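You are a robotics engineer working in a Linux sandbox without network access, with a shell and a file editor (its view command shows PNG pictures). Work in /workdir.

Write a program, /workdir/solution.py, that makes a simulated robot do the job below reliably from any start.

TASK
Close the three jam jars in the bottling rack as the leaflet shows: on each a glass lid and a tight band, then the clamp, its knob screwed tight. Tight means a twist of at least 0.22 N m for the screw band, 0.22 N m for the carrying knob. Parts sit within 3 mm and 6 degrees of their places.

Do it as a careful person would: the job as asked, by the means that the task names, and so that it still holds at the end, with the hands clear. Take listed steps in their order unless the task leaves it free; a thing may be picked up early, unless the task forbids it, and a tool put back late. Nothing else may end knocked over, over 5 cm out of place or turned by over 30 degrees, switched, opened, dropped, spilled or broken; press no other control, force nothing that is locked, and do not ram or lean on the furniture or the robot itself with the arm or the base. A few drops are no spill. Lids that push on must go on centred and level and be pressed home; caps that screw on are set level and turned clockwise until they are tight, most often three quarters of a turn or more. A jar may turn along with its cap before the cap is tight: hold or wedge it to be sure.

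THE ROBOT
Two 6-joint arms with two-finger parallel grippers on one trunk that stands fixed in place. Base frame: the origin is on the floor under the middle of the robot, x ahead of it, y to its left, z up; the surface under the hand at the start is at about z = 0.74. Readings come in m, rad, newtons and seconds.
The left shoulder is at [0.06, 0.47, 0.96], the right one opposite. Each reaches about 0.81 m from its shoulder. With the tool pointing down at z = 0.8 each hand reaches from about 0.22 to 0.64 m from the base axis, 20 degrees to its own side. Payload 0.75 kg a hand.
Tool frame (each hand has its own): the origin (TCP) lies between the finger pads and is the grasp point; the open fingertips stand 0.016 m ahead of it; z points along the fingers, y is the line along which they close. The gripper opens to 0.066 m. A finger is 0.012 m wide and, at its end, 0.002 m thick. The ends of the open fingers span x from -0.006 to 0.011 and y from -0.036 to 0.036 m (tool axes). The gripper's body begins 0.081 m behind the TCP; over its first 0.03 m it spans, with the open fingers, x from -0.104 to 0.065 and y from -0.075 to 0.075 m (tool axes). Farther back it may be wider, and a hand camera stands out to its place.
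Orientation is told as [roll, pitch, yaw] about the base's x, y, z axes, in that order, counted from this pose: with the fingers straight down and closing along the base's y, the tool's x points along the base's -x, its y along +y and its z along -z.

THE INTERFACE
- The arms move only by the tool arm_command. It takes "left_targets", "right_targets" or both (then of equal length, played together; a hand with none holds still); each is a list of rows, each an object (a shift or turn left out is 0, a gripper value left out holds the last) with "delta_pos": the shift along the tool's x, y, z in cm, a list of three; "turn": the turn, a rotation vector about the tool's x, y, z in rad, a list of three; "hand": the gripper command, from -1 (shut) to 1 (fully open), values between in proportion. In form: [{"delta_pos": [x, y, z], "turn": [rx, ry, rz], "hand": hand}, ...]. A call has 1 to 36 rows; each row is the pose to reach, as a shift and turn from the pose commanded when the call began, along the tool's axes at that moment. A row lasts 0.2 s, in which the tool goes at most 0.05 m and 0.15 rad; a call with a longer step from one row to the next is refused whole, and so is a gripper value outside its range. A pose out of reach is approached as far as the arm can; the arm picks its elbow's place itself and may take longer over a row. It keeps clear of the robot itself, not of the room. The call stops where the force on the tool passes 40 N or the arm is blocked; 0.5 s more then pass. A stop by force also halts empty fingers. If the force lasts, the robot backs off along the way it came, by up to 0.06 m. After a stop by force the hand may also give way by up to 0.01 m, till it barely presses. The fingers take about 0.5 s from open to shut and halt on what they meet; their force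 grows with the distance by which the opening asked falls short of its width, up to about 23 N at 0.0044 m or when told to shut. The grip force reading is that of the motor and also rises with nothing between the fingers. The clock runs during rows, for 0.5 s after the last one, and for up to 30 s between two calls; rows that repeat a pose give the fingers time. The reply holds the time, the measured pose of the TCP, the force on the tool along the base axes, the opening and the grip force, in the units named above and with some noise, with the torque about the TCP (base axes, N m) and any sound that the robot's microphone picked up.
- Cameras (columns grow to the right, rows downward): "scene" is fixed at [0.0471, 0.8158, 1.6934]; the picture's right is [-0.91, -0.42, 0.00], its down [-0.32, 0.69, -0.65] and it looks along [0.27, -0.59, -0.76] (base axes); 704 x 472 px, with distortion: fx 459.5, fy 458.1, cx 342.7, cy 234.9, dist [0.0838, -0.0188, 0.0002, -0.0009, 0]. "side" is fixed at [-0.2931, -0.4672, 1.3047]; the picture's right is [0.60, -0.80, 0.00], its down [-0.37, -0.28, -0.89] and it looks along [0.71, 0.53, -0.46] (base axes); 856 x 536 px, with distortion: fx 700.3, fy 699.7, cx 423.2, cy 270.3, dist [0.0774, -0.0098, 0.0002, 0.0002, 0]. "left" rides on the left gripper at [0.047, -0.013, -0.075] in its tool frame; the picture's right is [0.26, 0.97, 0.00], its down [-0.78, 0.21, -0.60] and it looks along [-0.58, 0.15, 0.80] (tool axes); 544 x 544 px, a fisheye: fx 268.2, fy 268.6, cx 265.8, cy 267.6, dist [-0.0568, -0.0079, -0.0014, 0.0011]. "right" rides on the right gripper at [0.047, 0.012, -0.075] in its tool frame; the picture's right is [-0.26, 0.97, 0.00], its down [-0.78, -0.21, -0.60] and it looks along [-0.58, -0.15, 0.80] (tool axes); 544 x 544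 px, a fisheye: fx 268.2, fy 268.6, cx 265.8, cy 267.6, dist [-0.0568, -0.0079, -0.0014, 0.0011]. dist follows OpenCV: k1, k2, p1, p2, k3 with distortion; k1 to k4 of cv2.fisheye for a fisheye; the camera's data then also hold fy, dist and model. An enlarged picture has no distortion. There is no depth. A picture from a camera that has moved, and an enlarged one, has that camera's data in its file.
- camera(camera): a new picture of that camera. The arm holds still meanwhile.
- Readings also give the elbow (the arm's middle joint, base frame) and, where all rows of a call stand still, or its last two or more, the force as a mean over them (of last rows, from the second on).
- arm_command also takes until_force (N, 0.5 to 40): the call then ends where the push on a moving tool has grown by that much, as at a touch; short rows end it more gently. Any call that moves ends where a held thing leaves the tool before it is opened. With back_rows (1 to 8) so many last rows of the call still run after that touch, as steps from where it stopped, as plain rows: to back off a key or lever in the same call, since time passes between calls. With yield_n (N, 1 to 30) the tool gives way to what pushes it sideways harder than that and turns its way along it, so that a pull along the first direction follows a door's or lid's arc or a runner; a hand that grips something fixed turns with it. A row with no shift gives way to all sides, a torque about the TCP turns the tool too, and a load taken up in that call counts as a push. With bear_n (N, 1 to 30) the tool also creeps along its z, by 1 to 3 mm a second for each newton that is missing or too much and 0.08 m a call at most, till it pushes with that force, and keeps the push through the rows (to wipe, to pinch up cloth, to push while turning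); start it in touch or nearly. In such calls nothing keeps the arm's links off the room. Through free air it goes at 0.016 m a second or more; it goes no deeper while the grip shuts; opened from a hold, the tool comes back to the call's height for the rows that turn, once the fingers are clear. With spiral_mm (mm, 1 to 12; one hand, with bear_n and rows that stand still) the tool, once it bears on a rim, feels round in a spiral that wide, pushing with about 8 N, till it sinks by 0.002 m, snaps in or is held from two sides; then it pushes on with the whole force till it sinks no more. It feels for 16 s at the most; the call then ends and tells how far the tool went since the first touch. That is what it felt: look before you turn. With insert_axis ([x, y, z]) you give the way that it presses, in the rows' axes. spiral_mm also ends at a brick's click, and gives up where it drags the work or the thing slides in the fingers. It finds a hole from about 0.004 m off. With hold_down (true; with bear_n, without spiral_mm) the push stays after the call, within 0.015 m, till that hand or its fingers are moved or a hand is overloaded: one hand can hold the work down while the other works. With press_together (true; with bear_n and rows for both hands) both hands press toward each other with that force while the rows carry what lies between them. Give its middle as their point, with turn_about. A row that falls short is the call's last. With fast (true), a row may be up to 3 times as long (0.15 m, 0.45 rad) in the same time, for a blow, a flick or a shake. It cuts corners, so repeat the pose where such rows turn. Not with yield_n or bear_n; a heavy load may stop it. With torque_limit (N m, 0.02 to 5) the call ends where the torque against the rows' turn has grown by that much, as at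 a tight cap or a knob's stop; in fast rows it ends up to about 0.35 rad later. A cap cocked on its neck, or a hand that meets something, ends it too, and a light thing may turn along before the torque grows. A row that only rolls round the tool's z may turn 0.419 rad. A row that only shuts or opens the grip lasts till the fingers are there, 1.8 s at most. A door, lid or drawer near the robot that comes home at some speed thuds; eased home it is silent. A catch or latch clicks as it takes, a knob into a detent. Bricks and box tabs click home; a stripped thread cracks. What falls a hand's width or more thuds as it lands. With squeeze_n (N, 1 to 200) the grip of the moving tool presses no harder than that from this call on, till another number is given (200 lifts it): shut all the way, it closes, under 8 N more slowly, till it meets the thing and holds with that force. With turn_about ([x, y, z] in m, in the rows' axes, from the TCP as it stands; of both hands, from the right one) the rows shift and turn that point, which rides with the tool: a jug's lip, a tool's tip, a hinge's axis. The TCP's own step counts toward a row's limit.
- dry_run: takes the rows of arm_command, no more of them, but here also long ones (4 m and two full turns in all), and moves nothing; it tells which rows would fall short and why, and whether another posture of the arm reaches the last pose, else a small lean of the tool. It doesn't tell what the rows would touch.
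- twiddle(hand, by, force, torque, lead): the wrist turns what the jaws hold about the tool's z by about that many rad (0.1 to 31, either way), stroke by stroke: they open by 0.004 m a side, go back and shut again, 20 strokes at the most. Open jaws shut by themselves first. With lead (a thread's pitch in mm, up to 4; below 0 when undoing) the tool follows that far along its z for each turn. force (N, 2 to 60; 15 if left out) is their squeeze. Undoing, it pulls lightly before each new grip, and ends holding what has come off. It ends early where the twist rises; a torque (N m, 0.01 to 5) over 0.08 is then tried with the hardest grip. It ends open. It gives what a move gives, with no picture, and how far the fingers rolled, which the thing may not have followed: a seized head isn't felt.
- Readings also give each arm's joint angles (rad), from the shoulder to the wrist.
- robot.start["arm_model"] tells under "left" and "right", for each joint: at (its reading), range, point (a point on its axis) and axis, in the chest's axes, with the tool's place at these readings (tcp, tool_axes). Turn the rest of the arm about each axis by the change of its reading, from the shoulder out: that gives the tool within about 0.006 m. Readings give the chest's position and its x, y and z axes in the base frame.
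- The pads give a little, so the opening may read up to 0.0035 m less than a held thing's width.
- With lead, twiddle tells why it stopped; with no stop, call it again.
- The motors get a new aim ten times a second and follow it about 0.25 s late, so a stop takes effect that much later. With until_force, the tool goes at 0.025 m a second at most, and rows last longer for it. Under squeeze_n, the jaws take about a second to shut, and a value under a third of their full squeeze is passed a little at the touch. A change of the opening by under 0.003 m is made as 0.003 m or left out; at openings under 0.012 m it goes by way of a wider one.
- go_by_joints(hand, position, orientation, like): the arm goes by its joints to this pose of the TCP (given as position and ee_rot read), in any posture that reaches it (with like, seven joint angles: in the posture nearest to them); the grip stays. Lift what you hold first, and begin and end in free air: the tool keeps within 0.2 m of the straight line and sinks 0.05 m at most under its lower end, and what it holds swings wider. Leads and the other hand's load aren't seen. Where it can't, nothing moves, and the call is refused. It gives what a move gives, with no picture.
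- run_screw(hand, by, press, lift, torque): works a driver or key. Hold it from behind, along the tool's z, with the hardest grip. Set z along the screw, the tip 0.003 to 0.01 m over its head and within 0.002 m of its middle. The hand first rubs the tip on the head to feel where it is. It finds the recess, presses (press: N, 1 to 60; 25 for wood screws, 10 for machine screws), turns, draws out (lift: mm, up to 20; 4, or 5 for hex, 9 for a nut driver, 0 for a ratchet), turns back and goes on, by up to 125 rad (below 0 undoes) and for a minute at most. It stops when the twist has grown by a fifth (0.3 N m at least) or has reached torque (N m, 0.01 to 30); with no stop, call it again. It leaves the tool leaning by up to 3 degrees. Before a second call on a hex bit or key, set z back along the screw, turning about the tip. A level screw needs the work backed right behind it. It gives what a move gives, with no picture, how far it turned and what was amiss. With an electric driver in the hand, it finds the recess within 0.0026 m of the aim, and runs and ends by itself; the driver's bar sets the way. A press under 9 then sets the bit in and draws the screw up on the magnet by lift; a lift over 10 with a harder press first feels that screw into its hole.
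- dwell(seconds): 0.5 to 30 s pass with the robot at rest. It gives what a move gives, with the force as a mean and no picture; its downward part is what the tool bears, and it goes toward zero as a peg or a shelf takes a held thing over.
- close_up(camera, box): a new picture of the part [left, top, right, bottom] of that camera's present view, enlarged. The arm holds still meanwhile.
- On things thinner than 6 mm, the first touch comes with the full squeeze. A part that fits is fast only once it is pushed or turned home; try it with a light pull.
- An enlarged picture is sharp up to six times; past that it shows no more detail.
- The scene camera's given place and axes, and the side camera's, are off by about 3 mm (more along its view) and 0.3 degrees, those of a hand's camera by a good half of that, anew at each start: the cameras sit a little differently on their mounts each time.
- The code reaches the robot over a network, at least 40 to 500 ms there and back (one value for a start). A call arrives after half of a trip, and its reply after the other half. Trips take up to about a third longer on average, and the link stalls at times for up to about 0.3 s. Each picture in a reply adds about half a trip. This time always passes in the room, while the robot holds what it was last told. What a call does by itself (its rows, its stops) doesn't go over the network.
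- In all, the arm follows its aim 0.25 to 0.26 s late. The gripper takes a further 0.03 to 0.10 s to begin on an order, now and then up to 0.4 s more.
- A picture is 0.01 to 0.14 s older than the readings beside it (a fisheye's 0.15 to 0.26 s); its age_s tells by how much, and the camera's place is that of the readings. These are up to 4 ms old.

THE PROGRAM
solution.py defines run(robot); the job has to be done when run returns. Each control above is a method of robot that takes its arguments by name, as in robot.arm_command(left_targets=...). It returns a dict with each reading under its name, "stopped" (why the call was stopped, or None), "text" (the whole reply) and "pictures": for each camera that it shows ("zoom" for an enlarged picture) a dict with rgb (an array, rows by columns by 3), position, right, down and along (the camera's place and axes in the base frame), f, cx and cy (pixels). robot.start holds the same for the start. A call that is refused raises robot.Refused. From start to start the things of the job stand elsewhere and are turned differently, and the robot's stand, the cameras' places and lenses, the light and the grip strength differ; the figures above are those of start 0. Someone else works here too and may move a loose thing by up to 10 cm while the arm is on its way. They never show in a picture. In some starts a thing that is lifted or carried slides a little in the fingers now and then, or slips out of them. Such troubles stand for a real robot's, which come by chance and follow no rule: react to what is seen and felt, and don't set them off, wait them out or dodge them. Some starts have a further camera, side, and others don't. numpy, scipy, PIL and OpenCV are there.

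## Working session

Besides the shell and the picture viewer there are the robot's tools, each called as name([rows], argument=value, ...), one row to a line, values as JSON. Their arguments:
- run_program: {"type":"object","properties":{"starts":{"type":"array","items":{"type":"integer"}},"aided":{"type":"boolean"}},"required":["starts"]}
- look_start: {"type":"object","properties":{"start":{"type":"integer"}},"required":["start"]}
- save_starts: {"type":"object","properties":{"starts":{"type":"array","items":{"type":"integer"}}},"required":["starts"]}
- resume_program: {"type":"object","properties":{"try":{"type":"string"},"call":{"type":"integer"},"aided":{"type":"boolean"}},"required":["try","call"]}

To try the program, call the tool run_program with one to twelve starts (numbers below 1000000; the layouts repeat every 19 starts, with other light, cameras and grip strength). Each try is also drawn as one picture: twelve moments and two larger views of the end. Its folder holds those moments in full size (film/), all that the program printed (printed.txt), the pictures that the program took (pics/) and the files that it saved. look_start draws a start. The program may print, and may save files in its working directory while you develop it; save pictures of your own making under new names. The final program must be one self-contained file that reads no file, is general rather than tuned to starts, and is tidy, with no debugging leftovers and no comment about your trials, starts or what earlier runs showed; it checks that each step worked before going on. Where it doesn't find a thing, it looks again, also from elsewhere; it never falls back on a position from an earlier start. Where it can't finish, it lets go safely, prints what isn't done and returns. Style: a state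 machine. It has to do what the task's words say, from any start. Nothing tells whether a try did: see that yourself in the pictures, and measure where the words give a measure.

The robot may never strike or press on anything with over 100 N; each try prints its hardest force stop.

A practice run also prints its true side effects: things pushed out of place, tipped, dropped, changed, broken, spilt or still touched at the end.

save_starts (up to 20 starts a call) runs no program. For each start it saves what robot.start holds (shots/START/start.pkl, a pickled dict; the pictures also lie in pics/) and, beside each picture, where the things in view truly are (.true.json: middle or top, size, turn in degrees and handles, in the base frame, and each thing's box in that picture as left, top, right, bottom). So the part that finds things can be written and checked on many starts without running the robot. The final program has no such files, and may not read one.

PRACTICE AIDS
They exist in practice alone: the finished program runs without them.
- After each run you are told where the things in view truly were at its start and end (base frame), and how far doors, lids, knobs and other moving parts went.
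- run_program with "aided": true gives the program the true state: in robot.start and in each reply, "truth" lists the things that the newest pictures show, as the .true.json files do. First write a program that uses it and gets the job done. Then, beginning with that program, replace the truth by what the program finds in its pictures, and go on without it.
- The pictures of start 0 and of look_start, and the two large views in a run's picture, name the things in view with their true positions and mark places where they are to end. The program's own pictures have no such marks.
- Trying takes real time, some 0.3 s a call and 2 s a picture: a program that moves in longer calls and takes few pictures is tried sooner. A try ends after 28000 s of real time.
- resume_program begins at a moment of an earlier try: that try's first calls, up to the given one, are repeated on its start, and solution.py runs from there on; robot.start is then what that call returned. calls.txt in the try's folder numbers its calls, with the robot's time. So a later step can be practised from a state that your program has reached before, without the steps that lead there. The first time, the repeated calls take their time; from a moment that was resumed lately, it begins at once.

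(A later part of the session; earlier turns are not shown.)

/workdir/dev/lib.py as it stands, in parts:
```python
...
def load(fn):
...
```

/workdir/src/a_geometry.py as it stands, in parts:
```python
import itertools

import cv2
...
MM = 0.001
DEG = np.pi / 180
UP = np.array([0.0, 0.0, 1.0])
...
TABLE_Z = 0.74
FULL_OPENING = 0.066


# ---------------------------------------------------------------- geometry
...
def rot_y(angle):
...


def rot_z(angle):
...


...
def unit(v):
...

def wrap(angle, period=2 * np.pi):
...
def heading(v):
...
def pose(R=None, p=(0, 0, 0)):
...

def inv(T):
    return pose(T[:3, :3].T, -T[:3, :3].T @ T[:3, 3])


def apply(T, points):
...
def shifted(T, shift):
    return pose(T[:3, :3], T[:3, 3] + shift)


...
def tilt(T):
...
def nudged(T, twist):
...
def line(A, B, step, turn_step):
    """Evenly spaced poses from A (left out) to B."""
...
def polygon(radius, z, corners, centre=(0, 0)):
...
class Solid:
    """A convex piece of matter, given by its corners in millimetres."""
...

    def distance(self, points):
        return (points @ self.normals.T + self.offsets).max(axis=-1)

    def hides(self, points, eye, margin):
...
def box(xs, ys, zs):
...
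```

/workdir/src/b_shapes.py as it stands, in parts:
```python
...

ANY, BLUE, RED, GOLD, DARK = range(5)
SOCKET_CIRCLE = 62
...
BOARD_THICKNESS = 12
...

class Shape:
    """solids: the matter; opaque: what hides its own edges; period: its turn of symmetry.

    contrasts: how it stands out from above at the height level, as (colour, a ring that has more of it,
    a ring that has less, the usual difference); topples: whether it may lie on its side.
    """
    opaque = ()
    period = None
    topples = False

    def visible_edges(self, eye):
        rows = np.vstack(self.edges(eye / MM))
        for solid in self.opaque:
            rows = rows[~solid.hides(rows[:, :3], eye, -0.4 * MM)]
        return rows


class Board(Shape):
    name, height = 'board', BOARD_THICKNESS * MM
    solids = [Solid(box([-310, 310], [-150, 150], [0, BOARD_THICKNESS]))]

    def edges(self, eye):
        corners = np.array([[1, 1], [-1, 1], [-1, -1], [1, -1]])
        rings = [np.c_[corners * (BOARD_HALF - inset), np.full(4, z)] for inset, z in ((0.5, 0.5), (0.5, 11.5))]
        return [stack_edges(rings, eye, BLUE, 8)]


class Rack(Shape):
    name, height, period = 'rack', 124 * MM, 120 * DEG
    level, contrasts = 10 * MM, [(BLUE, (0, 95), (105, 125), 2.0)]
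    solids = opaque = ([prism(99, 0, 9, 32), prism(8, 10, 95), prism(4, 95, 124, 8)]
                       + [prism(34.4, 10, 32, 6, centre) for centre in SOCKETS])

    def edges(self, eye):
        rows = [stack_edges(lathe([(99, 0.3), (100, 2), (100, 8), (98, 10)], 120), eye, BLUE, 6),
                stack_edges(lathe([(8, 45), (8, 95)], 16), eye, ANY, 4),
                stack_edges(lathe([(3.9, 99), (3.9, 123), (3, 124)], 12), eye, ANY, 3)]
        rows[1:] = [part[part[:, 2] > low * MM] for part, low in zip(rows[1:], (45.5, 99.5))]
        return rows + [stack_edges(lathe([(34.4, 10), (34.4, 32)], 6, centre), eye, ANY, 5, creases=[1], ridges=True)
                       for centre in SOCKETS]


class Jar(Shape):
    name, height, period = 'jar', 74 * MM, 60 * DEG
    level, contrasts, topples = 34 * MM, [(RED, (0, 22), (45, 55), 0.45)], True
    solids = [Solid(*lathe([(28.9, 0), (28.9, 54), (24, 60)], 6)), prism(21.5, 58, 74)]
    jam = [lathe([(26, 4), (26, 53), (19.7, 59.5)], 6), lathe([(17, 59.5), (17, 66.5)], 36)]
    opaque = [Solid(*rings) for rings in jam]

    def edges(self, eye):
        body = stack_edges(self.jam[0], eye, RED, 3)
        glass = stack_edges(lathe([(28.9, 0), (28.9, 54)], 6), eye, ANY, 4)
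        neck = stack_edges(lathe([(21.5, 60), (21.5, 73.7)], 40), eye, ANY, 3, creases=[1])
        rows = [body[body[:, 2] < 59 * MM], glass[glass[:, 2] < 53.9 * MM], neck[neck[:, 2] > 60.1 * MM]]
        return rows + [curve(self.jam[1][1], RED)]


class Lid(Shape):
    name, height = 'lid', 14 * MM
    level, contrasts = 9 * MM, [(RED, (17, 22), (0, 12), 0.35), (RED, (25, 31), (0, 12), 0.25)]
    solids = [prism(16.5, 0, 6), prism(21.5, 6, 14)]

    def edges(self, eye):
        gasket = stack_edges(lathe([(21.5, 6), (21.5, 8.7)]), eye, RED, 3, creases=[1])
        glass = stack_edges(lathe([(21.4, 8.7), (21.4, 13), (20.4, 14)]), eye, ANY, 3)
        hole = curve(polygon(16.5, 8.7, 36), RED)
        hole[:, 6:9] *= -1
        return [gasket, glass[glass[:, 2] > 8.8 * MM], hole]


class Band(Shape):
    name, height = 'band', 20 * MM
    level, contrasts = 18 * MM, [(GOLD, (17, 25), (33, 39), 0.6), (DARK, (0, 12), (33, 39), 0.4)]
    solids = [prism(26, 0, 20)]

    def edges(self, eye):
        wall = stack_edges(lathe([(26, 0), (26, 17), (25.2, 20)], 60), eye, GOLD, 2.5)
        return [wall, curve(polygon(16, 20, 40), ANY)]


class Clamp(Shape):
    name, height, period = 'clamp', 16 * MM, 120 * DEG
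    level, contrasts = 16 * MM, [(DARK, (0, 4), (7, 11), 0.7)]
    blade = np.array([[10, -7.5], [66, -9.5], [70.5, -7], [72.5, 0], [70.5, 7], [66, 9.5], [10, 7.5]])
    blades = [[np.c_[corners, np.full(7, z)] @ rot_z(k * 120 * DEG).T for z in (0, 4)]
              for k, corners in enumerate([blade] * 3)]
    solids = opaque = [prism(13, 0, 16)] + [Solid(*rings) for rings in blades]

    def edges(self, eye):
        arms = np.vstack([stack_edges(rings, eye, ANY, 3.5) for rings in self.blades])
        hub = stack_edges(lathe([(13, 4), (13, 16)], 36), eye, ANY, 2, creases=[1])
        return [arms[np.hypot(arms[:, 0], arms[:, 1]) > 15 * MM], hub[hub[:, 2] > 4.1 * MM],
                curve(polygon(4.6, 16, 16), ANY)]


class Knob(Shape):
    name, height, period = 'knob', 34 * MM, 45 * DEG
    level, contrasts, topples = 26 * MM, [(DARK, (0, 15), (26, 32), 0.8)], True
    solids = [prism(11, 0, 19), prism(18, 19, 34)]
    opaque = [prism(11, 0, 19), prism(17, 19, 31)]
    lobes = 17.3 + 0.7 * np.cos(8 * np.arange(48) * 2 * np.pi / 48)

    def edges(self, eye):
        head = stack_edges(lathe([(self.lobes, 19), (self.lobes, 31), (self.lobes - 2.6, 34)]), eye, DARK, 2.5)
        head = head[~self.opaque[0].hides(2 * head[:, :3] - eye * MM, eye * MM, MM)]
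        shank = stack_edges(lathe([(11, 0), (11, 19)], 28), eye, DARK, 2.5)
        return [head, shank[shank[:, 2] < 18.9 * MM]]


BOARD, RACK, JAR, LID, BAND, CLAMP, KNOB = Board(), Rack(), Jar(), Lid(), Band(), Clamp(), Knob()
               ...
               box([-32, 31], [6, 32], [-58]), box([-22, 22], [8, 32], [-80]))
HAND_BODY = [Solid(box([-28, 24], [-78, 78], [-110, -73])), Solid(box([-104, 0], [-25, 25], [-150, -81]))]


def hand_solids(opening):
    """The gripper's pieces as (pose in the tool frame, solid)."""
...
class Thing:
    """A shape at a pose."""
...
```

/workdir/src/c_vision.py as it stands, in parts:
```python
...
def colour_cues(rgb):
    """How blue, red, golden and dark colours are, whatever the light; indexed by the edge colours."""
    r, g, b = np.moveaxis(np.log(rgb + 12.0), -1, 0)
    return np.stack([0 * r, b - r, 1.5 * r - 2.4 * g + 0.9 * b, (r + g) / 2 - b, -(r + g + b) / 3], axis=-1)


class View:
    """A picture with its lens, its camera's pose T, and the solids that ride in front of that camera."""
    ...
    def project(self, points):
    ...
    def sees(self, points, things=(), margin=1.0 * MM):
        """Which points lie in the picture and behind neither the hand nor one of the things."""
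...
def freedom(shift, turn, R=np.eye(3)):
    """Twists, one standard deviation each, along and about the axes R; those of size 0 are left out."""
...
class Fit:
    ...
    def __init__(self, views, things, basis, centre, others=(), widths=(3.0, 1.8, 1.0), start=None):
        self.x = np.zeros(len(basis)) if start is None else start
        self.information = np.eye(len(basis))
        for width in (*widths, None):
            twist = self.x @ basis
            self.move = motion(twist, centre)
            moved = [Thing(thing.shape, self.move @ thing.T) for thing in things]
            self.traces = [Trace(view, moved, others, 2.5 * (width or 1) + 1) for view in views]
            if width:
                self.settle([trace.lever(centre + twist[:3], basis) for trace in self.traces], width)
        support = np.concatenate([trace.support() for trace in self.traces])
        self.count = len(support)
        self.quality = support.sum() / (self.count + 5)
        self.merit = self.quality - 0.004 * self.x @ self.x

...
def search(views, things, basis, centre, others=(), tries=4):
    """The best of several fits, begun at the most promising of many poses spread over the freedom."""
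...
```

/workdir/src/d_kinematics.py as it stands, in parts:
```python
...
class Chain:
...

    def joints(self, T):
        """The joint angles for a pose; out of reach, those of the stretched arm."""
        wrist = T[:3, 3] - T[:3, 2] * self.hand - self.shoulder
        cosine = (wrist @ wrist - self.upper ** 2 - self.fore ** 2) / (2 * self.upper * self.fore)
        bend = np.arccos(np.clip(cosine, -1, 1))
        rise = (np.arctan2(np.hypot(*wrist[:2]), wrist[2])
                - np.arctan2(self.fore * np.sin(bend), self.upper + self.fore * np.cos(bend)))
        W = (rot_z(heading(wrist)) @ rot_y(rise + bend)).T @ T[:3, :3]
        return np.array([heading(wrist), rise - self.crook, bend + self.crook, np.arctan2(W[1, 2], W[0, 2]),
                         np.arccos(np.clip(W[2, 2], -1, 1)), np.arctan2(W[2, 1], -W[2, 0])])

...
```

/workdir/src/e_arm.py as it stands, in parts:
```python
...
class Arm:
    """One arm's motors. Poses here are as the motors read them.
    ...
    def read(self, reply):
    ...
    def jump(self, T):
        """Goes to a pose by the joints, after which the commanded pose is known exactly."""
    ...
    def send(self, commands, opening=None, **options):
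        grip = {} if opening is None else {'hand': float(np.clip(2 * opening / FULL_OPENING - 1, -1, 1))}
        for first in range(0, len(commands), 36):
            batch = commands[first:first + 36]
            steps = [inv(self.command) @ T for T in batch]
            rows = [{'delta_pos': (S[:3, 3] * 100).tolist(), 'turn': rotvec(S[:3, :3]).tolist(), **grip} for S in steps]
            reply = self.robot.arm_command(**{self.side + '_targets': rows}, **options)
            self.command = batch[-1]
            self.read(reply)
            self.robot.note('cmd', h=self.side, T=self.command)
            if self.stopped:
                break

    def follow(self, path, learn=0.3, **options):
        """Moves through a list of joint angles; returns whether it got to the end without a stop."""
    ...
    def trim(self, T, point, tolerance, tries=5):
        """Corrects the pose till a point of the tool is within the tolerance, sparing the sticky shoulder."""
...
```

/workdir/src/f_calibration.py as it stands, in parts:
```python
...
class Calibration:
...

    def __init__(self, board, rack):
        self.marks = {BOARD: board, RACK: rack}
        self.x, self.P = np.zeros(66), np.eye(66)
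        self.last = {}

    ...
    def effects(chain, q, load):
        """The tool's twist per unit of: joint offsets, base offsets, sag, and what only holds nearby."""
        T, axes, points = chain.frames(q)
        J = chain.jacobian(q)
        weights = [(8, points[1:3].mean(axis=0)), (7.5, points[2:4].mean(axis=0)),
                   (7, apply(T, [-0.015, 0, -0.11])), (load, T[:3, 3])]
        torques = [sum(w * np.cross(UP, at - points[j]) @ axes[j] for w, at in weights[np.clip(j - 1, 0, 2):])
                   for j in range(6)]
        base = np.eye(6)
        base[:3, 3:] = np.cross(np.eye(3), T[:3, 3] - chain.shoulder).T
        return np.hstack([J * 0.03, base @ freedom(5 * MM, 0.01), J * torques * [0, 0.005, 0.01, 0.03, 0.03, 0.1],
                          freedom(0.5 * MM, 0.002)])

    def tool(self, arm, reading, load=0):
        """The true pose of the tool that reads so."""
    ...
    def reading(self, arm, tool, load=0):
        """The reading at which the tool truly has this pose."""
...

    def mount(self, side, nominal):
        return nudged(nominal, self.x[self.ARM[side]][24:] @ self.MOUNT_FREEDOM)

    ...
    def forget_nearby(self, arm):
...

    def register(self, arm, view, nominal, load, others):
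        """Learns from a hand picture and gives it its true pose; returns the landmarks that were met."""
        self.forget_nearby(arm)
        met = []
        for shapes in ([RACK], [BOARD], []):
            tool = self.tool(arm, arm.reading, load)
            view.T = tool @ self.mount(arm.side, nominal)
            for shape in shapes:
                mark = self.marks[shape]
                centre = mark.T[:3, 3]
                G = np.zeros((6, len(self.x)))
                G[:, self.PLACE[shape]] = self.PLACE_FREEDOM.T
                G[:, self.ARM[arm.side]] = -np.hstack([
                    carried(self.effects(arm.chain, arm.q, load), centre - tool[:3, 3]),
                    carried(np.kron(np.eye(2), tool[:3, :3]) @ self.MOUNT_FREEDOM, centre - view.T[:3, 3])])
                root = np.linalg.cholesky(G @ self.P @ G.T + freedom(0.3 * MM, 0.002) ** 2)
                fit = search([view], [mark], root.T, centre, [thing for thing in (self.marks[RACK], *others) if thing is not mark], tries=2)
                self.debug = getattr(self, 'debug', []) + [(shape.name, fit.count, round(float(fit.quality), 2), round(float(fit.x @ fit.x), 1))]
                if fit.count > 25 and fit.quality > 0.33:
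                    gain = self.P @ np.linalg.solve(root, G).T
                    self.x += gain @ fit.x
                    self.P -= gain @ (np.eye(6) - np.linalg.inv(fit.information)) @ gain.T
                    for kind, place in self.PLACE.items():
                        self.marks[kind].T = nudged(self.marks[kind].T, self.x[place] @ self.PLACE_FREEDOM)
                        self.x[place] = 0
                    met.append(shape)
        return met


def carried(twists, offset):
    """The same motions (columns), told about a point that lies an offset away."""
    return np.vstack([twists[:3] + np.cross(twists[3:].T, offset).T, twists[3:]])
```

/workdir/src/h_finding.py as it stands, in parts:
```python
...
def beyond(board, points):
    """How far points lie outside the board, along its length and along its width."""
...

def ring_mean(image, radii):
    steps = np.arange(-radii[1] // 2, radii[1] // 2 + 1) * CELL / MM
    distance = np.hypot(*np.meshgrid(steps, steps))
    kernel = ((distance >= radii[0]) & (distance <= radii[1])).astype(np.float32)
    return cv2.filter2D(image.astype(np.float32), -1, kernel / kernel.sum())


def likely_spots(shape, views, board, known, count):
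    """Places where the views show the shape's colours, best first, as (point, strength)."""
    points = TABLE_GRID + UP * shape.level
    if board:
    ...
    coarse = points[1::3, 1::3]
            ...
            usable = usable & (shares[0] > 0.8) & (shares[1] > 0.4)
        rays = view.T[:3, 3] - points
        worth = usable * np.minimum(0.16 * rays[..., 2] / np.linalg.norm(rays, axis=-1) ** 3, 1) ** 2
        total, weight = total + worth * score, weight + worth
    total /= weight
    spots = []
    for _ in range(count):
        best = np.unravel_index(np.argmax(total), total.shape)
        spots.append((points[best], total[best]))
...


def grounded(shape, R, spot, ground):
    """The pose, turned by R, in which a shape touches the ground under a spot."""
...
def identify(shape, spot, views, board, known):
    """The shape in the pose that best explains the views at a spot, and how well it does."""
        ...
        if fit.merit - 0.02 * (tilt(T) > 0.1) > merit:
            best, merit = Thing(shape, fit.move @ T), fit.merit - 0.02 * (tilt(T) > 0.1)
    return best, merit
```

View /workdir/tmp/a.png

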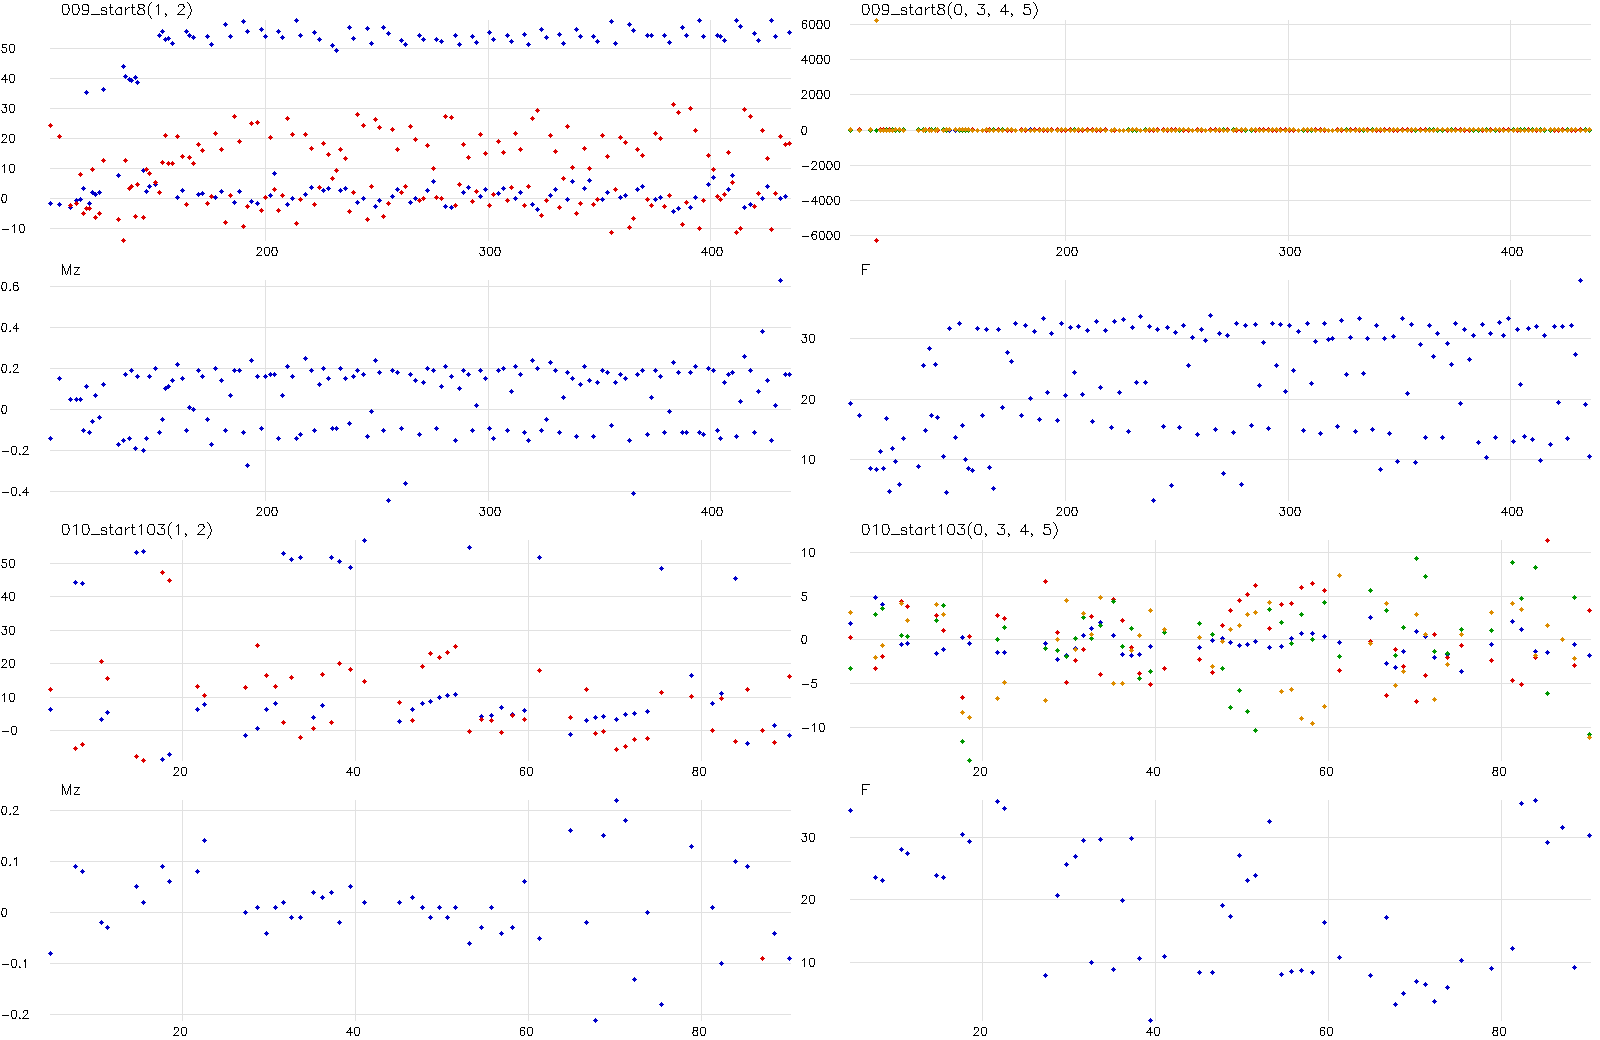

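```bash
cd /workdir; df -h . | tail -1; du -sh runs; ls runs/010_start103/pics | head -5; python3 - <<'E'
s=open('src/b_shapes.py').read()
s=s.replace('''class Shape:
''','''class Grip:
    """A way to hold a shape: a point of the fingers, depth behind their tips, meets its axis at a height."""

    def __init__(self, height, width, depth=0, leans=range(-16, 57, 8), every=1, first=0):
        self.height, self.width, self.depth = height * MM, width * MM, depth * MM
        self.leans = np.array(leans) * DEG
        self.allowed = np.arange(len(SPINS)) % every == first
        self.opening = min(self.width + 13 * MM, FULL_OPENING)

    def tools(self, lean, spins):
        """Tool poses in the shape's frame, leaning toward each of the headings in spins."""
        R = rot_y(lean) @ np.diag([1.0, -1, -1])
        point = [4 * MM * np.clip(lean / 0.4, -0.5, 1) * (self.depth == 0), 0, FINGER_TIP - self.depth]
        return spun(spins) @ pose(R, UP * self.height - R @ point)


class Shape:
''')
s=s.replace('''whether it may lie on its side.
''','''whether it may lie on its side;
    enough: the least share of its edges that must be met; entry: how far over its place it first engages.
''')
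s=s.replace("""(45, 55), 0.45)], True
""","""(45, 55), 0.7)], True
    enough, entry = 0.24, 22 * MM
    grips = [Grip(63, 43), Grip(34, 58, 14, range(-150, 151, 10), 8, 4), Grip(38, 50, 14, range(-150, 151, 10), 8)]
""")
s=s.replace("""[(RED, (17, 22), (0, 12), 0.35), (RED, (25, 31), (0, 12), 0.25)]
""","""[(MINT, (0, 10), (15, 23), 0.25), (DARK, (25, 31), (0, 10), None)]
    enough, entry, grips = 0.2, 7 * MM, [Grip(7, 43)]
""")
s=s.replace(", (DARK, (25, 31), (0, 10), None)]","]")
s=s.replace("""(33, 39), 0.4)]
""","""(33, 39), 0.4)]
    enough, entry, grips, pitch = 0.35, 13 * MM, [Grip(7, 52)], 3.4 * MM
""")
s=s.replace("""(7, 11), 0.7)]
""","""(7, 11), 0.7)]
    enough, entry, grips = 0.28, 29 * MM, [Grip(7.5, 26)]
""")
s=s.replace("""[(DARK, (0, 15), (26, 32), 0.8)], True
""","""[(DARK, (0, 15), (26, 32), 0.8)], True
    enough, entry, grips, pitch = 0.45, 6 * MM, [Grip(21, 36)], 1.25 * MM
""")
s=s.replace("ANY, BLUE, RED, GOLD, DARK = range(5)","ANY, BLUE, RED, GOLD, DARK, MINT = range(6)\nSPINS = np.arange(48) * 7.5 * DEG")
s=s.replace('''Solid(box([-104, 0], [-25, 25], [-150, -81]))]
''','''Solid(box([-104, 0], [-25, 25], [-150, -81]))]
CAMERA_AND_WRIST = [Solid(box([38, 66], [-26, 26], [-97, -70])), Solid(box([-35, 35], [-35, 35], [-240, -110]))]
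''')
s+='''
    def moved(self, motion):
        return Thing(self.shape, motion @ self.T)
'''
open('src/b_shapes.py','w').write(s)

s=open('src/a_geometry.py').read()
s=s.replace("FULL_OPENING = 0.066\n","FULL_OPENING = 0.066\nFINGER_TIP = 0.016\n")
s=s.replace('''def inv(T):''','''def spun(angles):
    return np.array([pose(rot_z(angle)) for angle in angles])


def inv(T):''')
s=s.replace('''    return pose(T[:3, :3], T[:3, 3] + shift)
''','''    T = T.copy()
    T[..., :3, 3] += shift
    return T
''')
s=s.replace('''    def distance(self, points):
        return (points @ self.normals.T + self.offsets).max(axis=-1)
''','''    def surface(self, spacing):
        """Points all over it, about so far apart."""
        points = []
        for triangle in self.corners[ConvexHull(self.corners).simplices]:
            n = int(2 * np.ptp(triangle, axis=0).max() / spacing) + 1
            points.append([(i, j, n - i - j) for i in range(n + 1) for j in range(n + 1 - i)] @ triangle / n)
        points = np.vstack([self.corners, *points])
        return points[np.unique(np.rint(points / spacing), axis=0, return_index=True)[1]]
''')
s=s.replace("import itertools\n","import enum\nimport itertools\n")
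open('src/a_geometry.py','w').write(s)

s=open('src/c_vision.py').read()
s=s.replace('''    """How blue, red, golden and dark colours are, whatever the light; indexed by the edge colours."""''','''    """How blue, red, golden, dark and mint colours are, whatever the light."""''')
s=s.replace('''    return np.stack([0 * r, b - r, 1.5 * r - 2.4 * g + 0.9 * b, (r + g) / 2 - b, -(r + g + b) / 3], axis=-1)''','''    return np.stack([0 * r, b - r, 1.5 * r - 2.4 * g + 0.9 * b, (r + g) / 2 - b, -(r + g + b) / 3, 1.4 * g - r], axis=-1)''')
s=s.replace("[Thing(thing.shape, self.move @ thing.T) for thing in things]","[thing.moved(self.move) for thing in things]")
open('src/c_vision.py','w').write(s)

s=open('src/d_kinematics.py').read()
s=s[:s.index("    def joints(self, T):")]+'''    def wrist(self, T):
        return T[..., :3, 3] - T[..., :3, 2] * self.hand - self.shoulder

    def joints(self, T):
        """The joint angles for one pose or many; out of reach, those of the stretched arm."""
        x, y, z = np.moveaxis(self.wrist(T), -1, 0)
        cosine = (x * x + y * y + z * z - self.upper ** 2 - self.fore ** 2) / (2 * self.upper * self.fore)
        waist, bend = np.arctan2(y, x), np.arccos(np.clip(cosine, -1, 1))
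        rise = np.arctan2(np.hypot(x, y), z) - np.arctan2(self.fore * np.sin(bend), self.upper + self.fore * np.cos(bend))
        forearm = Rotation.from_euler('ZY', np.stack([waist, rise + bend], axis=-1)).as_matrix()
        W = np.swapaxes(forearm, -1, -2) @ T[..., :3, :3]
        return np.stack([waist, rise - self.crook, bend + self.crook, np.arctan2(W[..., 1, 2], W[..., 0, 2]),
                         np.arccos(np.clip(W[..., 2, 2], -1, 1)), np.arctan2(W[..., 2, 1], -W[..., 2, 0])], axis=-1)

    def slack(self, T):
        """How far, in rad, poses are from the joints' limits, the stretched arm and the straight wrist."""
        q = self.joints(T)
        room = np.minimum(q - self.limits[:, 0], self.limits[:, 1] - q).min(axis=-1)
        return np.min([room - 0.12, q[..., 2] - self.crook - 0.25, q[..., 4] - 0.2, 2.2 - np.abs(q[..., 3])], axis=0)

    def raised(self, T, height):
        """Poses lifted by a height, and drawn toward the shoulder where the arm would come near its stretch."""
        wrist = self.wrist(T)
        reach = np.maximum(np.linalg.norm(wrist, axis=-1), 0.97 * (self.upper + self.fore))
        level = wrist * [1, 1, 0]
        excess = np.linalg.norm(level, axis=-1) - np.sqrt(np.maximum(reach ** 2 - (wrist[..., 2] + height) ** 2, 0))
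        return shifted(T, np.multiply.outer(height, UP) - unit(level) * np.maximum(excess, 0)[..., None])
'''
open('src/d_kinematics.py','w').write(s)

s=open('src/f_calibration.py').read()
s=s[:s.index("    def register(")]+'''    def register(self, hand, view, mounted, others):
        """Learns from a hand picture and gives it its true pose; returns the landmarks that were met."""
        self.forget_nearby(hand.arm)
        met = []
        for shape in (RACK, BOARD):
            rack = self.marks[RACK]
            groups = {RACK: [rack] + [thing.moved(rack.T) for thing in mounted], BOARD: [self.marks[BOARD]]}
            cover = others + groups[RACK] * (shape is BOARD)
            tool, view.T, centre = hand.tool, hand.eye, self.marks[shape].T[:3, 3]
            G = np.zeros((6, len(self.x)))
            G[:, self.PLACE[shape]] = self.PLACE_FREEDOM.T
            G[:, self.ARM[hand.side]] = -np.hstack([
                carried(self.effects(hand.chain, hand.arm.q, hand.load), centre - tool[:3, 3]),
                carried(np.kron(np.eye(2), tool[:3, :3]) @ self.MOUNT_FREEDOM, centre - view.T[:3, 3])])
            root = np.linalg.cholesky(G @ self.P @ G.T + freedom(0.3 * MM, 0.002) ** 2)
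            fit = search([view], groups[shape], root.T, centre, cover, tries=2)
            view.debug = getattr(view, 'debug', '') + ' %s n%d q%.2f x%.0f' % (shape.name, fit.count, fit.quality, fit.x @ fit.x)  # dev
            if fit.count > 25 and fit.quality > shape.enough:
                self.update(np.linalg.solve(root, G), fit)
                met.append(shape)
        view.T = hand.eye
        return met

    def update(self, sensitivity, fit):
        gain = self.P @ sensitivity.T
        self.x += gain @ fit.x
        self.P -= gain @ (np.eye(6) - np.linalg.inv(fit.information)) @ gain.T
        for shape, place in self.PLACE.items():
            self.marks[shape].T = nudged(self.marks[shape].T, self.x[place] @ self.PLACE_FREEDOM)
            self.x[place] = 0


'''+s[s.index("def carried("):]
s=s.replace("J * 0.03, base","J * 0.04, base")
open('src/f_calibration.py','w').write(s)
s=open('src/b_shapes.py').read()
s=s.replace("name, height = 'board', BOARD_THICKNESS * MM","name, height, enough = 'board', BOARD_THICKNESS * MM, 0.33")
s=s.replace("level, contrasts = 10 * MM, [(BLUE, (0, 95), (105, 125), 2.0)]","level, contrasts, enough = 10 * MM, [(BLUE, (0, 95), (105, 125), 2.0)], 0.27")
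open('src/b_shapes.py','w').write(s)

s=open('src/h_finding.py').read()
s=s.replace('''    total /= weight
''','''    total /= weight
    if board:
        total[(beyond(board, points) > [0.08, 0.2]).any(axis=-1)] = -1
''')
s=s.replace("Thing(shape, fit.move @ T)","thing.moved(fit.move)")
s+='''

def find_parts(shape, wanted, views, board, known):
    """Up to so many things of a shape that the views show, besides the known ones."""
    found = []
    for spot, strength in likely_spots(shape, views, board, known, 14):
        others = known + [thing for thing, _ in found]
        sure = sum(merit > 1.25 * shape.enough for _, merit in found)
        if sure < wanted and all(np.linalg.norm(other.middle - spot) > 0.035 for other in others):
            thing, merit = identify(shape, spot, views, board, others)
            note('  cand', shape.name, spot, '%.2f %.2f' % (strength, merit), thing)  # dev
            if merit > shape.enough and all(np.linalg.norm(other.middle - thing.middle) > 0.03 for other in others):
                found.append((thing, merit))
    return [thing for thing, _ in sorted(found, key=lambda pair: -pair[1])[:wanted]]


def find_rack(views):
    """The board and the rack on it, as fixed cameras show them, or None."""
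    for spot, _ in likely_spots(RACK, views, None, [], 1):
        guesses = [Thing(RACK, pose(rot_z(yaw), [*spot[:2], TABLE_Z + BOARD.height])) for yaw in SPINS[:16:2]]
        fits = [search(views, [guess], freedom([0.012, 0.012, 0], [0, 0, 7 * DEG]), spot) for guess in guesses]
        guess, fit = max(zip(guesses, fits), key=lambda pair: pair[1].merit)
        board = Thing(BOARD, pose(rot_z(90 * DEG), [*spot[:2], TABLE_Z]))
        under = search(views, [board], freedom([0.04, 0.04, 0], [0, 0, 4 * DEG]), spot, [guess], tries=12)
        note('rack', fit.quality, 'board', under.quality)  # dev
        if fit.quality > RACK.enough and under.quality > BOARD.enough:
            return board.moved(under.move), guess.moved(fit.move)
    return None
'''
s=s.replace('''        worth = usable * np.minimum(0.16 * rays[..., 2] / np.linalg.norm(rays, axis=-1) ** 3, 1) ** 2
''','''        worth = usable * (2 * clarity(view.T, points) if view.fisheye else 1)
''').replace('''        rays = view.T[:3, 3] - points
''','')
s=s.replace('''def ring_mean(''','''def clarity(eye, points):
    """How well, from 0 to 1, a hand's camera shows points of the table: near and from above is best."""
    rays = eye[:3, 3] - points
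    distance = np.linalg.norm(rays, axis=-1)
    return (np.minimum(0.32 / distance, 1) * rays[..., 2] / distance) ** 2


def ring_mean(''')
open('src/h_finding.py','w').write(s)
s=open('dev/lib.py').read()
s+='''
TRUTH=[];LOG=[sys.stdout]
def fmt(a):
    if isinstance(a,Thing):
        o='%s%s t%.0f'%(a.shape.name,fmt(a.middle),tilt(a.T)/DEG);c=[t for t in TRUTH if t.shape is a.shape]
        if c:
            t=min(c,key=lambda t:np.linalg.norm(t.middle-a.middle));o+=' <err%s t%d'%(fmt(a.middle-t.middle),t.tilt)
            if a.shape in(JAR,CLAMP,RACK,BOARD) and t.tilt<20: o+=' y%.1f'%(wrap(heading(a.T[:,0])-heading(t.T[:,0]),a.shape.period or np.pi)/DEG)
            o+='>'
        return o
    if isinstance(a,np.ndarray): return '('+' '.join(('%.1f' if abs(x)<.02 else '%.0f')%(x*1e3) for x in a)+')'
    if isinstance(a,(float,np.floating)): return '%.2f'%a
    return str(a)
def note(*a): print(*map(fmt,a),file=LOG[0],flush=True)
'''
open('dev/lib.py','w').write(s)
E
cat > t.py <<'E'
from dev.data import *
import os
for n in sorted(os.listdir('shots'),key=int):
    s=pickle.load(open(f'shots/{n}/start.pkl','rb'));t0=time.time()
    r=find_rack([View(s['pictures']['scene'])])
    note(n,*( (r[0].T[:2,3],heading(r[0].T[:,0])/DEG,r[1].T[:2,3],wrap(heading(r[1].T[:,0]),120*DEG)/DEG) if r else ['none']),time.time()-t0)
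E
python3 t.py | paste - -
```

```text
/dev/vda        252G  2.5G   79G   4% /
898M	runs
000_left.json
000_left.png
000_right.json
000_right.png
000_scene.json
rack 0.50 board 0.53	0 (537 3.6) 90.42 (496 3.9) 0.44 2.08
rack 0.50 board 0.61	1 (534 -4.6) 89.72 (495 -2.0) -0.27 2.69
rack 0.45 board 0.56	2 (540 92) 90.16 (500 97) -0.04 2.74
rack 0.46 board 0.52	3 (531 110) 89.93 (491 105) 0.08 2.42
rack 0.50 board 0.53	4 (535 8.2) 89.85 (495 6.4) -0.14 2.86
rack 0.41 board 0.53	5 (527 103) 89.90 (487 102) 0.20 2.97
rack 0.45 board 0.58	6 (538 43) 89.86 (498 49) -0.14 3.31
rack 0.45 board 0.54	7 (539 96) 90.39 (499 99) 0.35 2.40
rack 0.48 board 0.49	8 (539 3.2) 89.57 (498 -0.6) -0.47 2.37
rack 0.42 board 0.57	9 (534 98) 89.78 (495 108) -0.17 2.39
rack 0.13 board 0.31	10 none 2.63
rack 0.43 board 0.40	11 (530 59) 90.34 (490 54) 0.28 2.58
rack 0.44 board 0.48	12 (533 -9.4) 90.41 (492 -8.7) 0.06 2.30
rack 0.40 board 0.44	13 (533 91) 89.90 (494 97) 0.22 2.57
rack 0.47 board 0.64	14 (542 91) 89.80 (500 93) 0.06 2.59
rack 0.16 board 0.23	15 none 2.38
rack 0.44 board 0.46	16 (537 9.6) 90.24 (496 0.3) -0.08 2.42
rack 0.46 board 0.56	17 (543 97) 90.48 (502 102) 0.45 2.40
rack 0.46 board 0.43	18 (530 -59) 89.92 (490 -59) 0.21 2.40
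rack 0.42 board 0.44	19 (525 -10.2) 89.91 (484 -3.1) 0.21 2.54
rack 0.46 board 0.48	20 (534 2.3) 89.94 (494 -2.8) -0.21 2.49
rack 0.37 board 0.33	24 (528 95) 89.85 (488 105) 0.10 2.45
rack 0.46 board 0.65	25 (535 38) 90.06 (495 43) 0.31 2.44
rack 0.15 board 0.15	1005 none 2.56
rack 0.10 board 0.51	5006 none 2.36
rack 0.46 board 0.61	77777 (537 -43) 90.00 (498 -47) -0.18 2.30
rack 0.42 board 0.60	999999 (542 -52) 89.83 (502 -51) -0.00 2.41
```

```bash
cd /workdir; python3 - <<'E'
s=open('src/e_arm.py').read()
s=s.replace("            self.robot.note('cmd', h=self.side, T=self.command)\n","            self.robot.note('cmd', h=self.side, T=self.command)  # dev\n")
open('src/e_arm.py','w').write(s)
E
cat > src/g_hand.py <<'E'


# ---------------------------------------------------------------- a hand, in true coordinates

class Setback(Exception):
    """A step did not work out."""


class Hand:
    """An arm with its gripper and camera. held is the thing in the fingers, with its pose in the tool frame."""

    def __init__(self, robot, side, calibration):
        self.robot, self.side, self.calibration = robot, side, calibration
        self.arm = Arm(robot, side)
        self.chain = self.arm.chain
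        self.first_view = View(robot.start['pictures'][side])
        self.nominal_mount = inv(self.arm.reading) @ self.first_view.T
        self.held, self.parked = None, False

    @property
    def load(self):
        return 2.0 if self.held and self.held.shape is JAR else 0.0

    @property
    def tool(self):
        return self.calibration.tool(self.arm, self.arm.reading, self.load)

    @property
    def eye(self):
        return self.tool @ self.calibration.mount(self.side, self.nominal_mount)

    def reading_for(self, T):
        return self.calibration.reading(self.arm, T, self.load)

    def riders(self):
        back = inv(self.eye) @ self.tool
        return [(back @ T, solid) for T, solid in hand_solids(self.arm.opening)]

    def look(self, mounted, others):
        view = View(self.robot.camera(camera=self.side)['pictures'][self.side])
        self.arm.reading = view.T @ inv(self.nominal_mount)
        self.arm.q = self.chain.joints(self.arm.reading)
        view.riders = self.riders()
        before = self.tool  # dev
        view.met = self.calibration.register(self, view, mounted, others + ([self.held.moved(self.tool)] if self.held else []))
        note(' look #%d' % self.robot.n, gap(before, self.tool), view.debug)  # dev
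        self.robot.note('view', T=view.T, tool=self.tool, side=self.side, w=self.arm.opening, tag=self.robot.n, held=self.held and (self.held.shape.name, self.held.T))  # dev
        return view

    def joint_line(self, start, goal, step):
        return [self.chain.joints(T) for T in line(start, goal, step, 0.12)]

    def move(self, T, step=30 * MM, **options):
        """Goes straight to a pose; returns whether it got there without a stop."""
        return self.arm.follow(self.joint_line(self.arm.reading, self.reading_for(T), step), **options)

    def settle(self, T, point, tolerance=0.8 * MM):
        self.arm.trim(self.reading_for(T), point, tolerance)
        note('  settle', apply(self.tool, point) - apply(T, point), '#%d' % self.robot.n)  # dev

    def grip(self, opening):
        self.arm.send([self.arm.command], opening)

    def aloft(self, T, floor):
        """The pose raised till fingers, camera and load are above a height."""
        corners = [solid.corners for solid in CAMERA_AND_WRIST] + [box([0], [-0.04, 0.04], [FINGER_TIP])]
        corners += [apply(self.held.T, solid.corners) for solid in self.held.shape.solids] if self.held else []
        return self.chain.raised(T, max(floor - apply(T, np.vstack(corners))[:, 2].min(), 0))

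    def travel(self, T, floor, opening=None):
        """Goes up over a height, across by the joints, and down to a pose."""
        for _ in range(4):
            start, end = (self.reading_for(self.aloft(at, floor)) for at in (self.tool, T))
            a, b = self.chain.joints(start), self.chain.joints(end)
            path = self.joint_line(self.arm.reading, start, 25 * MM)
            for q in np.linspace(a, b, int(np.abs(b - a).max() / 0.06) + 2)[1:]:
                tool = self.calibration.tool(self.arm, self.chain.pose(q), self.load)
                path.append(self.chain.joints(self.reading_for(self.aloft(tool, floor))))
            path += self.joint_line(end, self.reading_for(T), 20 * MM)
            if self.arm.follow(path + path[-1:], learn=0, opening=opening):
                self.parked = False
                return
        raise Setback(f'the {self.side} arm is held up')

    def park(self, floor):
        if not self.parked:
            self.move(self.aloft(self.tool, floor + 0.05), learn=0)
            place = self.chain.shoulder * [1, 1.1, 1] + [0.22, 0, 0.04]
            self.arm.jump(pose(rot_z(heading(place - self.chain.shoulder)) @ TOOL_DOWN, place))
            self.parked = True
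E
cat > src/i_planning.py <<'E'


# ---------------------------------------------------------------- choosing poses for the hands

class Terrain:
    """Height maps of the things on the table, grown sideways by several margins."""
    CORNER, SIZE = np.array([0.0, -0.65]), (1300, 950)
    MARGINS, COSTS = (2, 5, 9, 15), (np.inf, 1.0, 0.4, 0.15)
    FINGER_POINTS = np.vstack([FINGER.surface(6 * MM), [p for p in FINGER.surface(2.5 * MM) if p[2] > 0]])
    BODY_POINTS = np.vstack([solid.surface(9 * MM) for solid in HAND_BODY + CAMERA_AND_WRIST])

    def __init__(self, things):
        heights = np.full(self.SIZE, TABLE_Z, np.float32)
        pieces = [apply(T, solid.corners) for thing in things for T, solid in thing.pieces()]
        for corners in sorted(pieces, key=lambda corners: corners[:, 2].max()):
            cv2.fillConvexPoly(heights, cv2.convexHull(self.cells(corners)), corners[:, 2].max())
        self.top = float(heights.max())
        self.maps = np.stack([cv2.dilate(heights, cv2.getStructuringElement(cv2.MORPH_ELLIPSE, (2 * margin + 1,) * 2))
                              for margin in self.MARGINS], axis=-1)

    def cells(self, points):
        return np.clip((points[..., :2] - self.CORNER) / MM, 0, np.subtract(self.SIZE[::-1], 1)).astype(np.int32)

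    def heights(self, points):
        cells = self.cells(points)
        return self.maps[cells[..., 1], cells[..., 0]]

    def costs(self, hand, tools, opening):
        """How awkward each pose is for a hand: infinite where it is out of reach or would touch something."""
        slack = hand.chain.slack(hand.calibration.rough_readings(hand.arm, tools))
        costs = np.where(slack > 0, 0.6 * np.exp(-np.abs(slack) / 0.12), np.inf)
        finger = self.FINGER_POINTS + [0, opening / 2, 0]
        points = np.vstack([finger, finger * [1, -1, 1], self.BODY_POINTS])
        headroom = 1.5 * MM + 0.07 * (FINGER_TIP - points[:, 2])
        for index in zip(*np.nonzero(slack > 0)):
            placed = apply(tools[index], points) - headroom[:, None] * UP
            placed = placed[placed[:, 2] < self.top]
            costs[index] += max(itertools.compress(self.COSTS, (self.heights(placed) > placed[:, 2:]).any(axis=0)), default=0)
        return costs


def holding_costs(hand, terrain, shape, tools, opening):
    """How awkward it is to take or leave a shape with the tool at each pose, coming from above."""
    above = shifted(tools, UP * (shape.entry + 10 * MM))
    costs = terrain.costs(hand, tools, opening) + 0.8 * np.arccos(-tools[..., 2, 2].clip(-1, 1)) ** 2 + 6 * tools[..., 2, 1] ** 2
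    return np.where(hand.chain.slack(above) > -0.05, costs, np.inf)


class Place:
    """A pose for a shape, with the cost of every grasp on it there for each hand."""

    def __init__(self, shape, T, terrain, turns=(0,)):
        self.shape, self.T, self.terrain, self.turns = shape, T, terrain, turns
        self.tables = {}

    def costs(self, hand, grip, lean):
        """By spin, the least over the turns about its own axis with which the shape may lie here."""
        if (hand, grip, lean) not in self.tables:
            costs = holding_costs(hand, self.terrain, self.shape, self.T @ grip.tools(lean, SPINS), grip.opening)
            self.tables[hand, grip, lean] = np.min([np.roll(costs, -turn) for turn in self.turns], axis=0)
        return np.where(grip.allowed, self.tables[hand, grip, lean], np.inf)

    def best_turn(self, hand, opening):
        """The cost and pose of the easiest way to lay down here what the hand holds."""
        poses = self.T @ spun(SPINS[list(self.turns)])
        costs = holding_costs(hand, self.terrain, self.shape, poses @ inv(hand.held.T), opening)
        return costs.min(), poses[np.argmin(costs)]


class Transfer:
    """The easiest way for one of the hands to take a shape from one place to another."""

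    def __init__(self, hands, source, target):
        self.cost, self.target = np.inf, target
        for hand, grip in itertools.product(hands, source.shape.grips):
            for lean in grip.leans:
                costs = source.costs(hand, grip, lean) + 1.5 * (grip.depth > 0)
                if costs.min() < self.cost:
                    costs = costs + target.costs(hand, grip, lean)
                    if costs.min() < self.cost:
                        self.cost, self.hand, self.grip = costs.min(), hand, grip
                        self.grasp = grip.tools(lean, [SPINS[np.argmin(costs)]])[0]
                        self.text = '%s h%.0f lean%.0f' % (hand.side, grip.height / MM, lean / DEG)  # dev


def free_spots(board, terrain, count):
    """Points of flat and empty ground on the board or before it, well spread and midway between the arms first."""
    spots = []
    for offset in itertools.product(np.arange(-0.255, 0.1, 0.025), np.arange(-0.25, 0.26, 0.025)):
        spot = board.T[:3, 3] + [*offset, 0]
        heights = [terrain.heights(spot + polygon(radius, 0, 16))[:, -1] for radius in (0, 0.025, 0.045, 0.065)]
        if np.ptp(heights[:2]) < MM and np.max(heights) < TABLE_Z + BOARD.height + MM:
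            spots.append(np.r_[spot[:2], heights[0][0]])
    chosen = []
    for spot in sorted(spots, key=lambda spot: abs(spot[1]) + abs(spot[0] - 0.31)):
        if all(np.linalg.norm(spot - other) > 0.09 for other in chosen):
            chosen.append(spot)
    return chosen[:count]


def way_stations(shape, spots, terrain):
    """Places where a shape can be set down to be grasped anew: upright ones, and ones on its side."""
    upright = [Place(shape, pose(p=spot), terrain, range(len(SPINS))) for spot in spots]
    lying = [Place(shape, grounded(shape, rot_z(angle) @ ON_SIDE, spot, spot[2]), terrain, shape.turns)
             for spot in spots[:3] * shape.topples for angle in SPINS[::6]]
    return upright, lying


def plan_route(hands, source, goal, spots):
    """The cost of the easiest route to the goal, with up to two changes of grasp, and its first transfer."""
    change = 2.0
    direct = Transfer(hands, source, goal)
    routes = [(direct.cost, direct)]
    if direct.cost > change + 0.5:
        upright, lying = way_stations(source.shape, spots, source.terrain)
        onward = {station: change + Transfer(hands, station, goal).cost for station in upright}
        for station in upright:
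            first = Transfer(hands, source, station)
            routes.append((first.cost + onward[station], first))
        for station in lying if min(cost for cost, _ in routes) > 3.5 * change else ():
            first = Transfer(hands, source, station)
            if first.cost < np.inf:
                rest = min(Transfer(hands, station, then).cost + onward[then] for then in upright)
                routes.append((first.cost + change + rest, first))
    return min(routes, key=lambda route: route[0])


class Stroke:
    """The best lean and range of headings, from start down to end, for turning an upright thing clockwise."""
    STEP, LONGEST = 3 * DEG, 45

    def __init__(self, hands, thing, terrain):
        self.worth, self.grip = 0, thing.shape.grips[0]
        self.opening = self.grip.width + 8 * MM
        for hand, lean in itertools.product(hands, np.arange(0, 53, 4) * DEG):
            spins = heading(hand.chain.shoulder - thing.middle) + np.arange(-50, 51) * self.STEP
            costs = terrain.costs(hand, pose(p=thing.T[:3, 3]) @ self.grip.tools(lean, spins), self.opening)
            for first in np.flatnonzero(costs < np.inf):
                worst = np.maximum.accumulate(costs[first:first + self.LONGEST])
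                steps = np.arange(len(worst))
                worth = steps / (steps + 25) * np.exp(-0.8 * worst - 0.8 * lean ** 2) * (steps > 3)
                if worth.max() > self.worth:
                    self.worth, self.hand, self.lean = worth.max(), hand, lean
                    self.end, self.start = spins[first], spins[first + np.argmax(worth)]

    def tool(self, foot, spin):
        return pose(p=foot) @ self.grip.tools(self.lean, [spin])[0]


class Lookout:
    """Poses from which a hand can look at the table, and how clearly each shows every patch of it."""

    def __init__(self, hand, board):
        self.hand = hand
        patches = TABLE_GRID[::12, ::12].reshape(-1, 3) + UP * 0.03
        self.patches = patches[(beyond(board, patches) < [0.04, 0.11]).all(axis=1)]
        poses = []
        for offset in itertools.product(np.linspace(-0.2, 0.07, 4), np.linspace(-0.3, 0.3, 7), (0.22, 0.29)):
            point = board.T[:3, 3] + offset
            outward = rot_z(heading(point - hand.chain.shoulder))
            poses += [pose(outward @ rot_y(-lean * DEG) @ rot_z(roll * DEG) @ TOOL_DOWN, point)
                      for lean in (-15, 5, 25) for roll in range(-120, 121, 40)]
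        self.poses = np.array(poses)[hand.chain.slack(np.array(poses)) > 0.2]
        self.joints = hand.chain.joints(self.poses)
        self.shown = np.array([self.shows(T) for T in self.poses])

    def shows(self, T):
        view = self.hand.first_view
        view.T, view.riders = T @ self.hand.nominal_mount, view.riders or self.hand.riders()
        return view.sees(self.patches, margin=8 * MM) * view.shows(view.project(self.patches), 35) * clarity(view.T, self.patches)

    def interest(self, centre, radius):
        return np.exp(-(np.linalg.norm((self.patches - centre)[:, :2], axis=1) / radius) ** 4)

    def next_pose(self, interest):
        """The pose, not used before, that shows most of what is of interest; that interest is then lessened."""
        way = np.linalg.norm(self.joints - self.hand.arm.q, axis=1)
        best = np.argmax(self.shown @ interest * (1 - 0.04 * way) * np.minimum(way / 0.7, 1))
        interest *= 1 - 0.8 * self.shown[best]
        self.shown[best] *= 0.5
        return self.poses[best]
E
python3 - <<'E'
import os;os.chdir('/workdir')
s=open('src/f_calibration.py').read()
s=s.replace('''    def __init__(self, board, rack):
        self.marks = {BOARD: board, RACK: rack}
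''','''    def __init__(self):
        self.marks = {}
''')
s=s.replace('''    def mount(self''','''    def rough_readings(self, arm, tools):
        """The readings for many poses at once, allowing only for the errors at the first one that is in reach."""
        sample = tools.reshape(-1, 4, 4)[np.argmax(arm.chain.slack(tools))]
        return self.reading(arm, sample) @ inv(sample) @ tools

    def mount(self''')
open('src/f_calibration.py','w').write(s)
E
```

```text
(no output)
```

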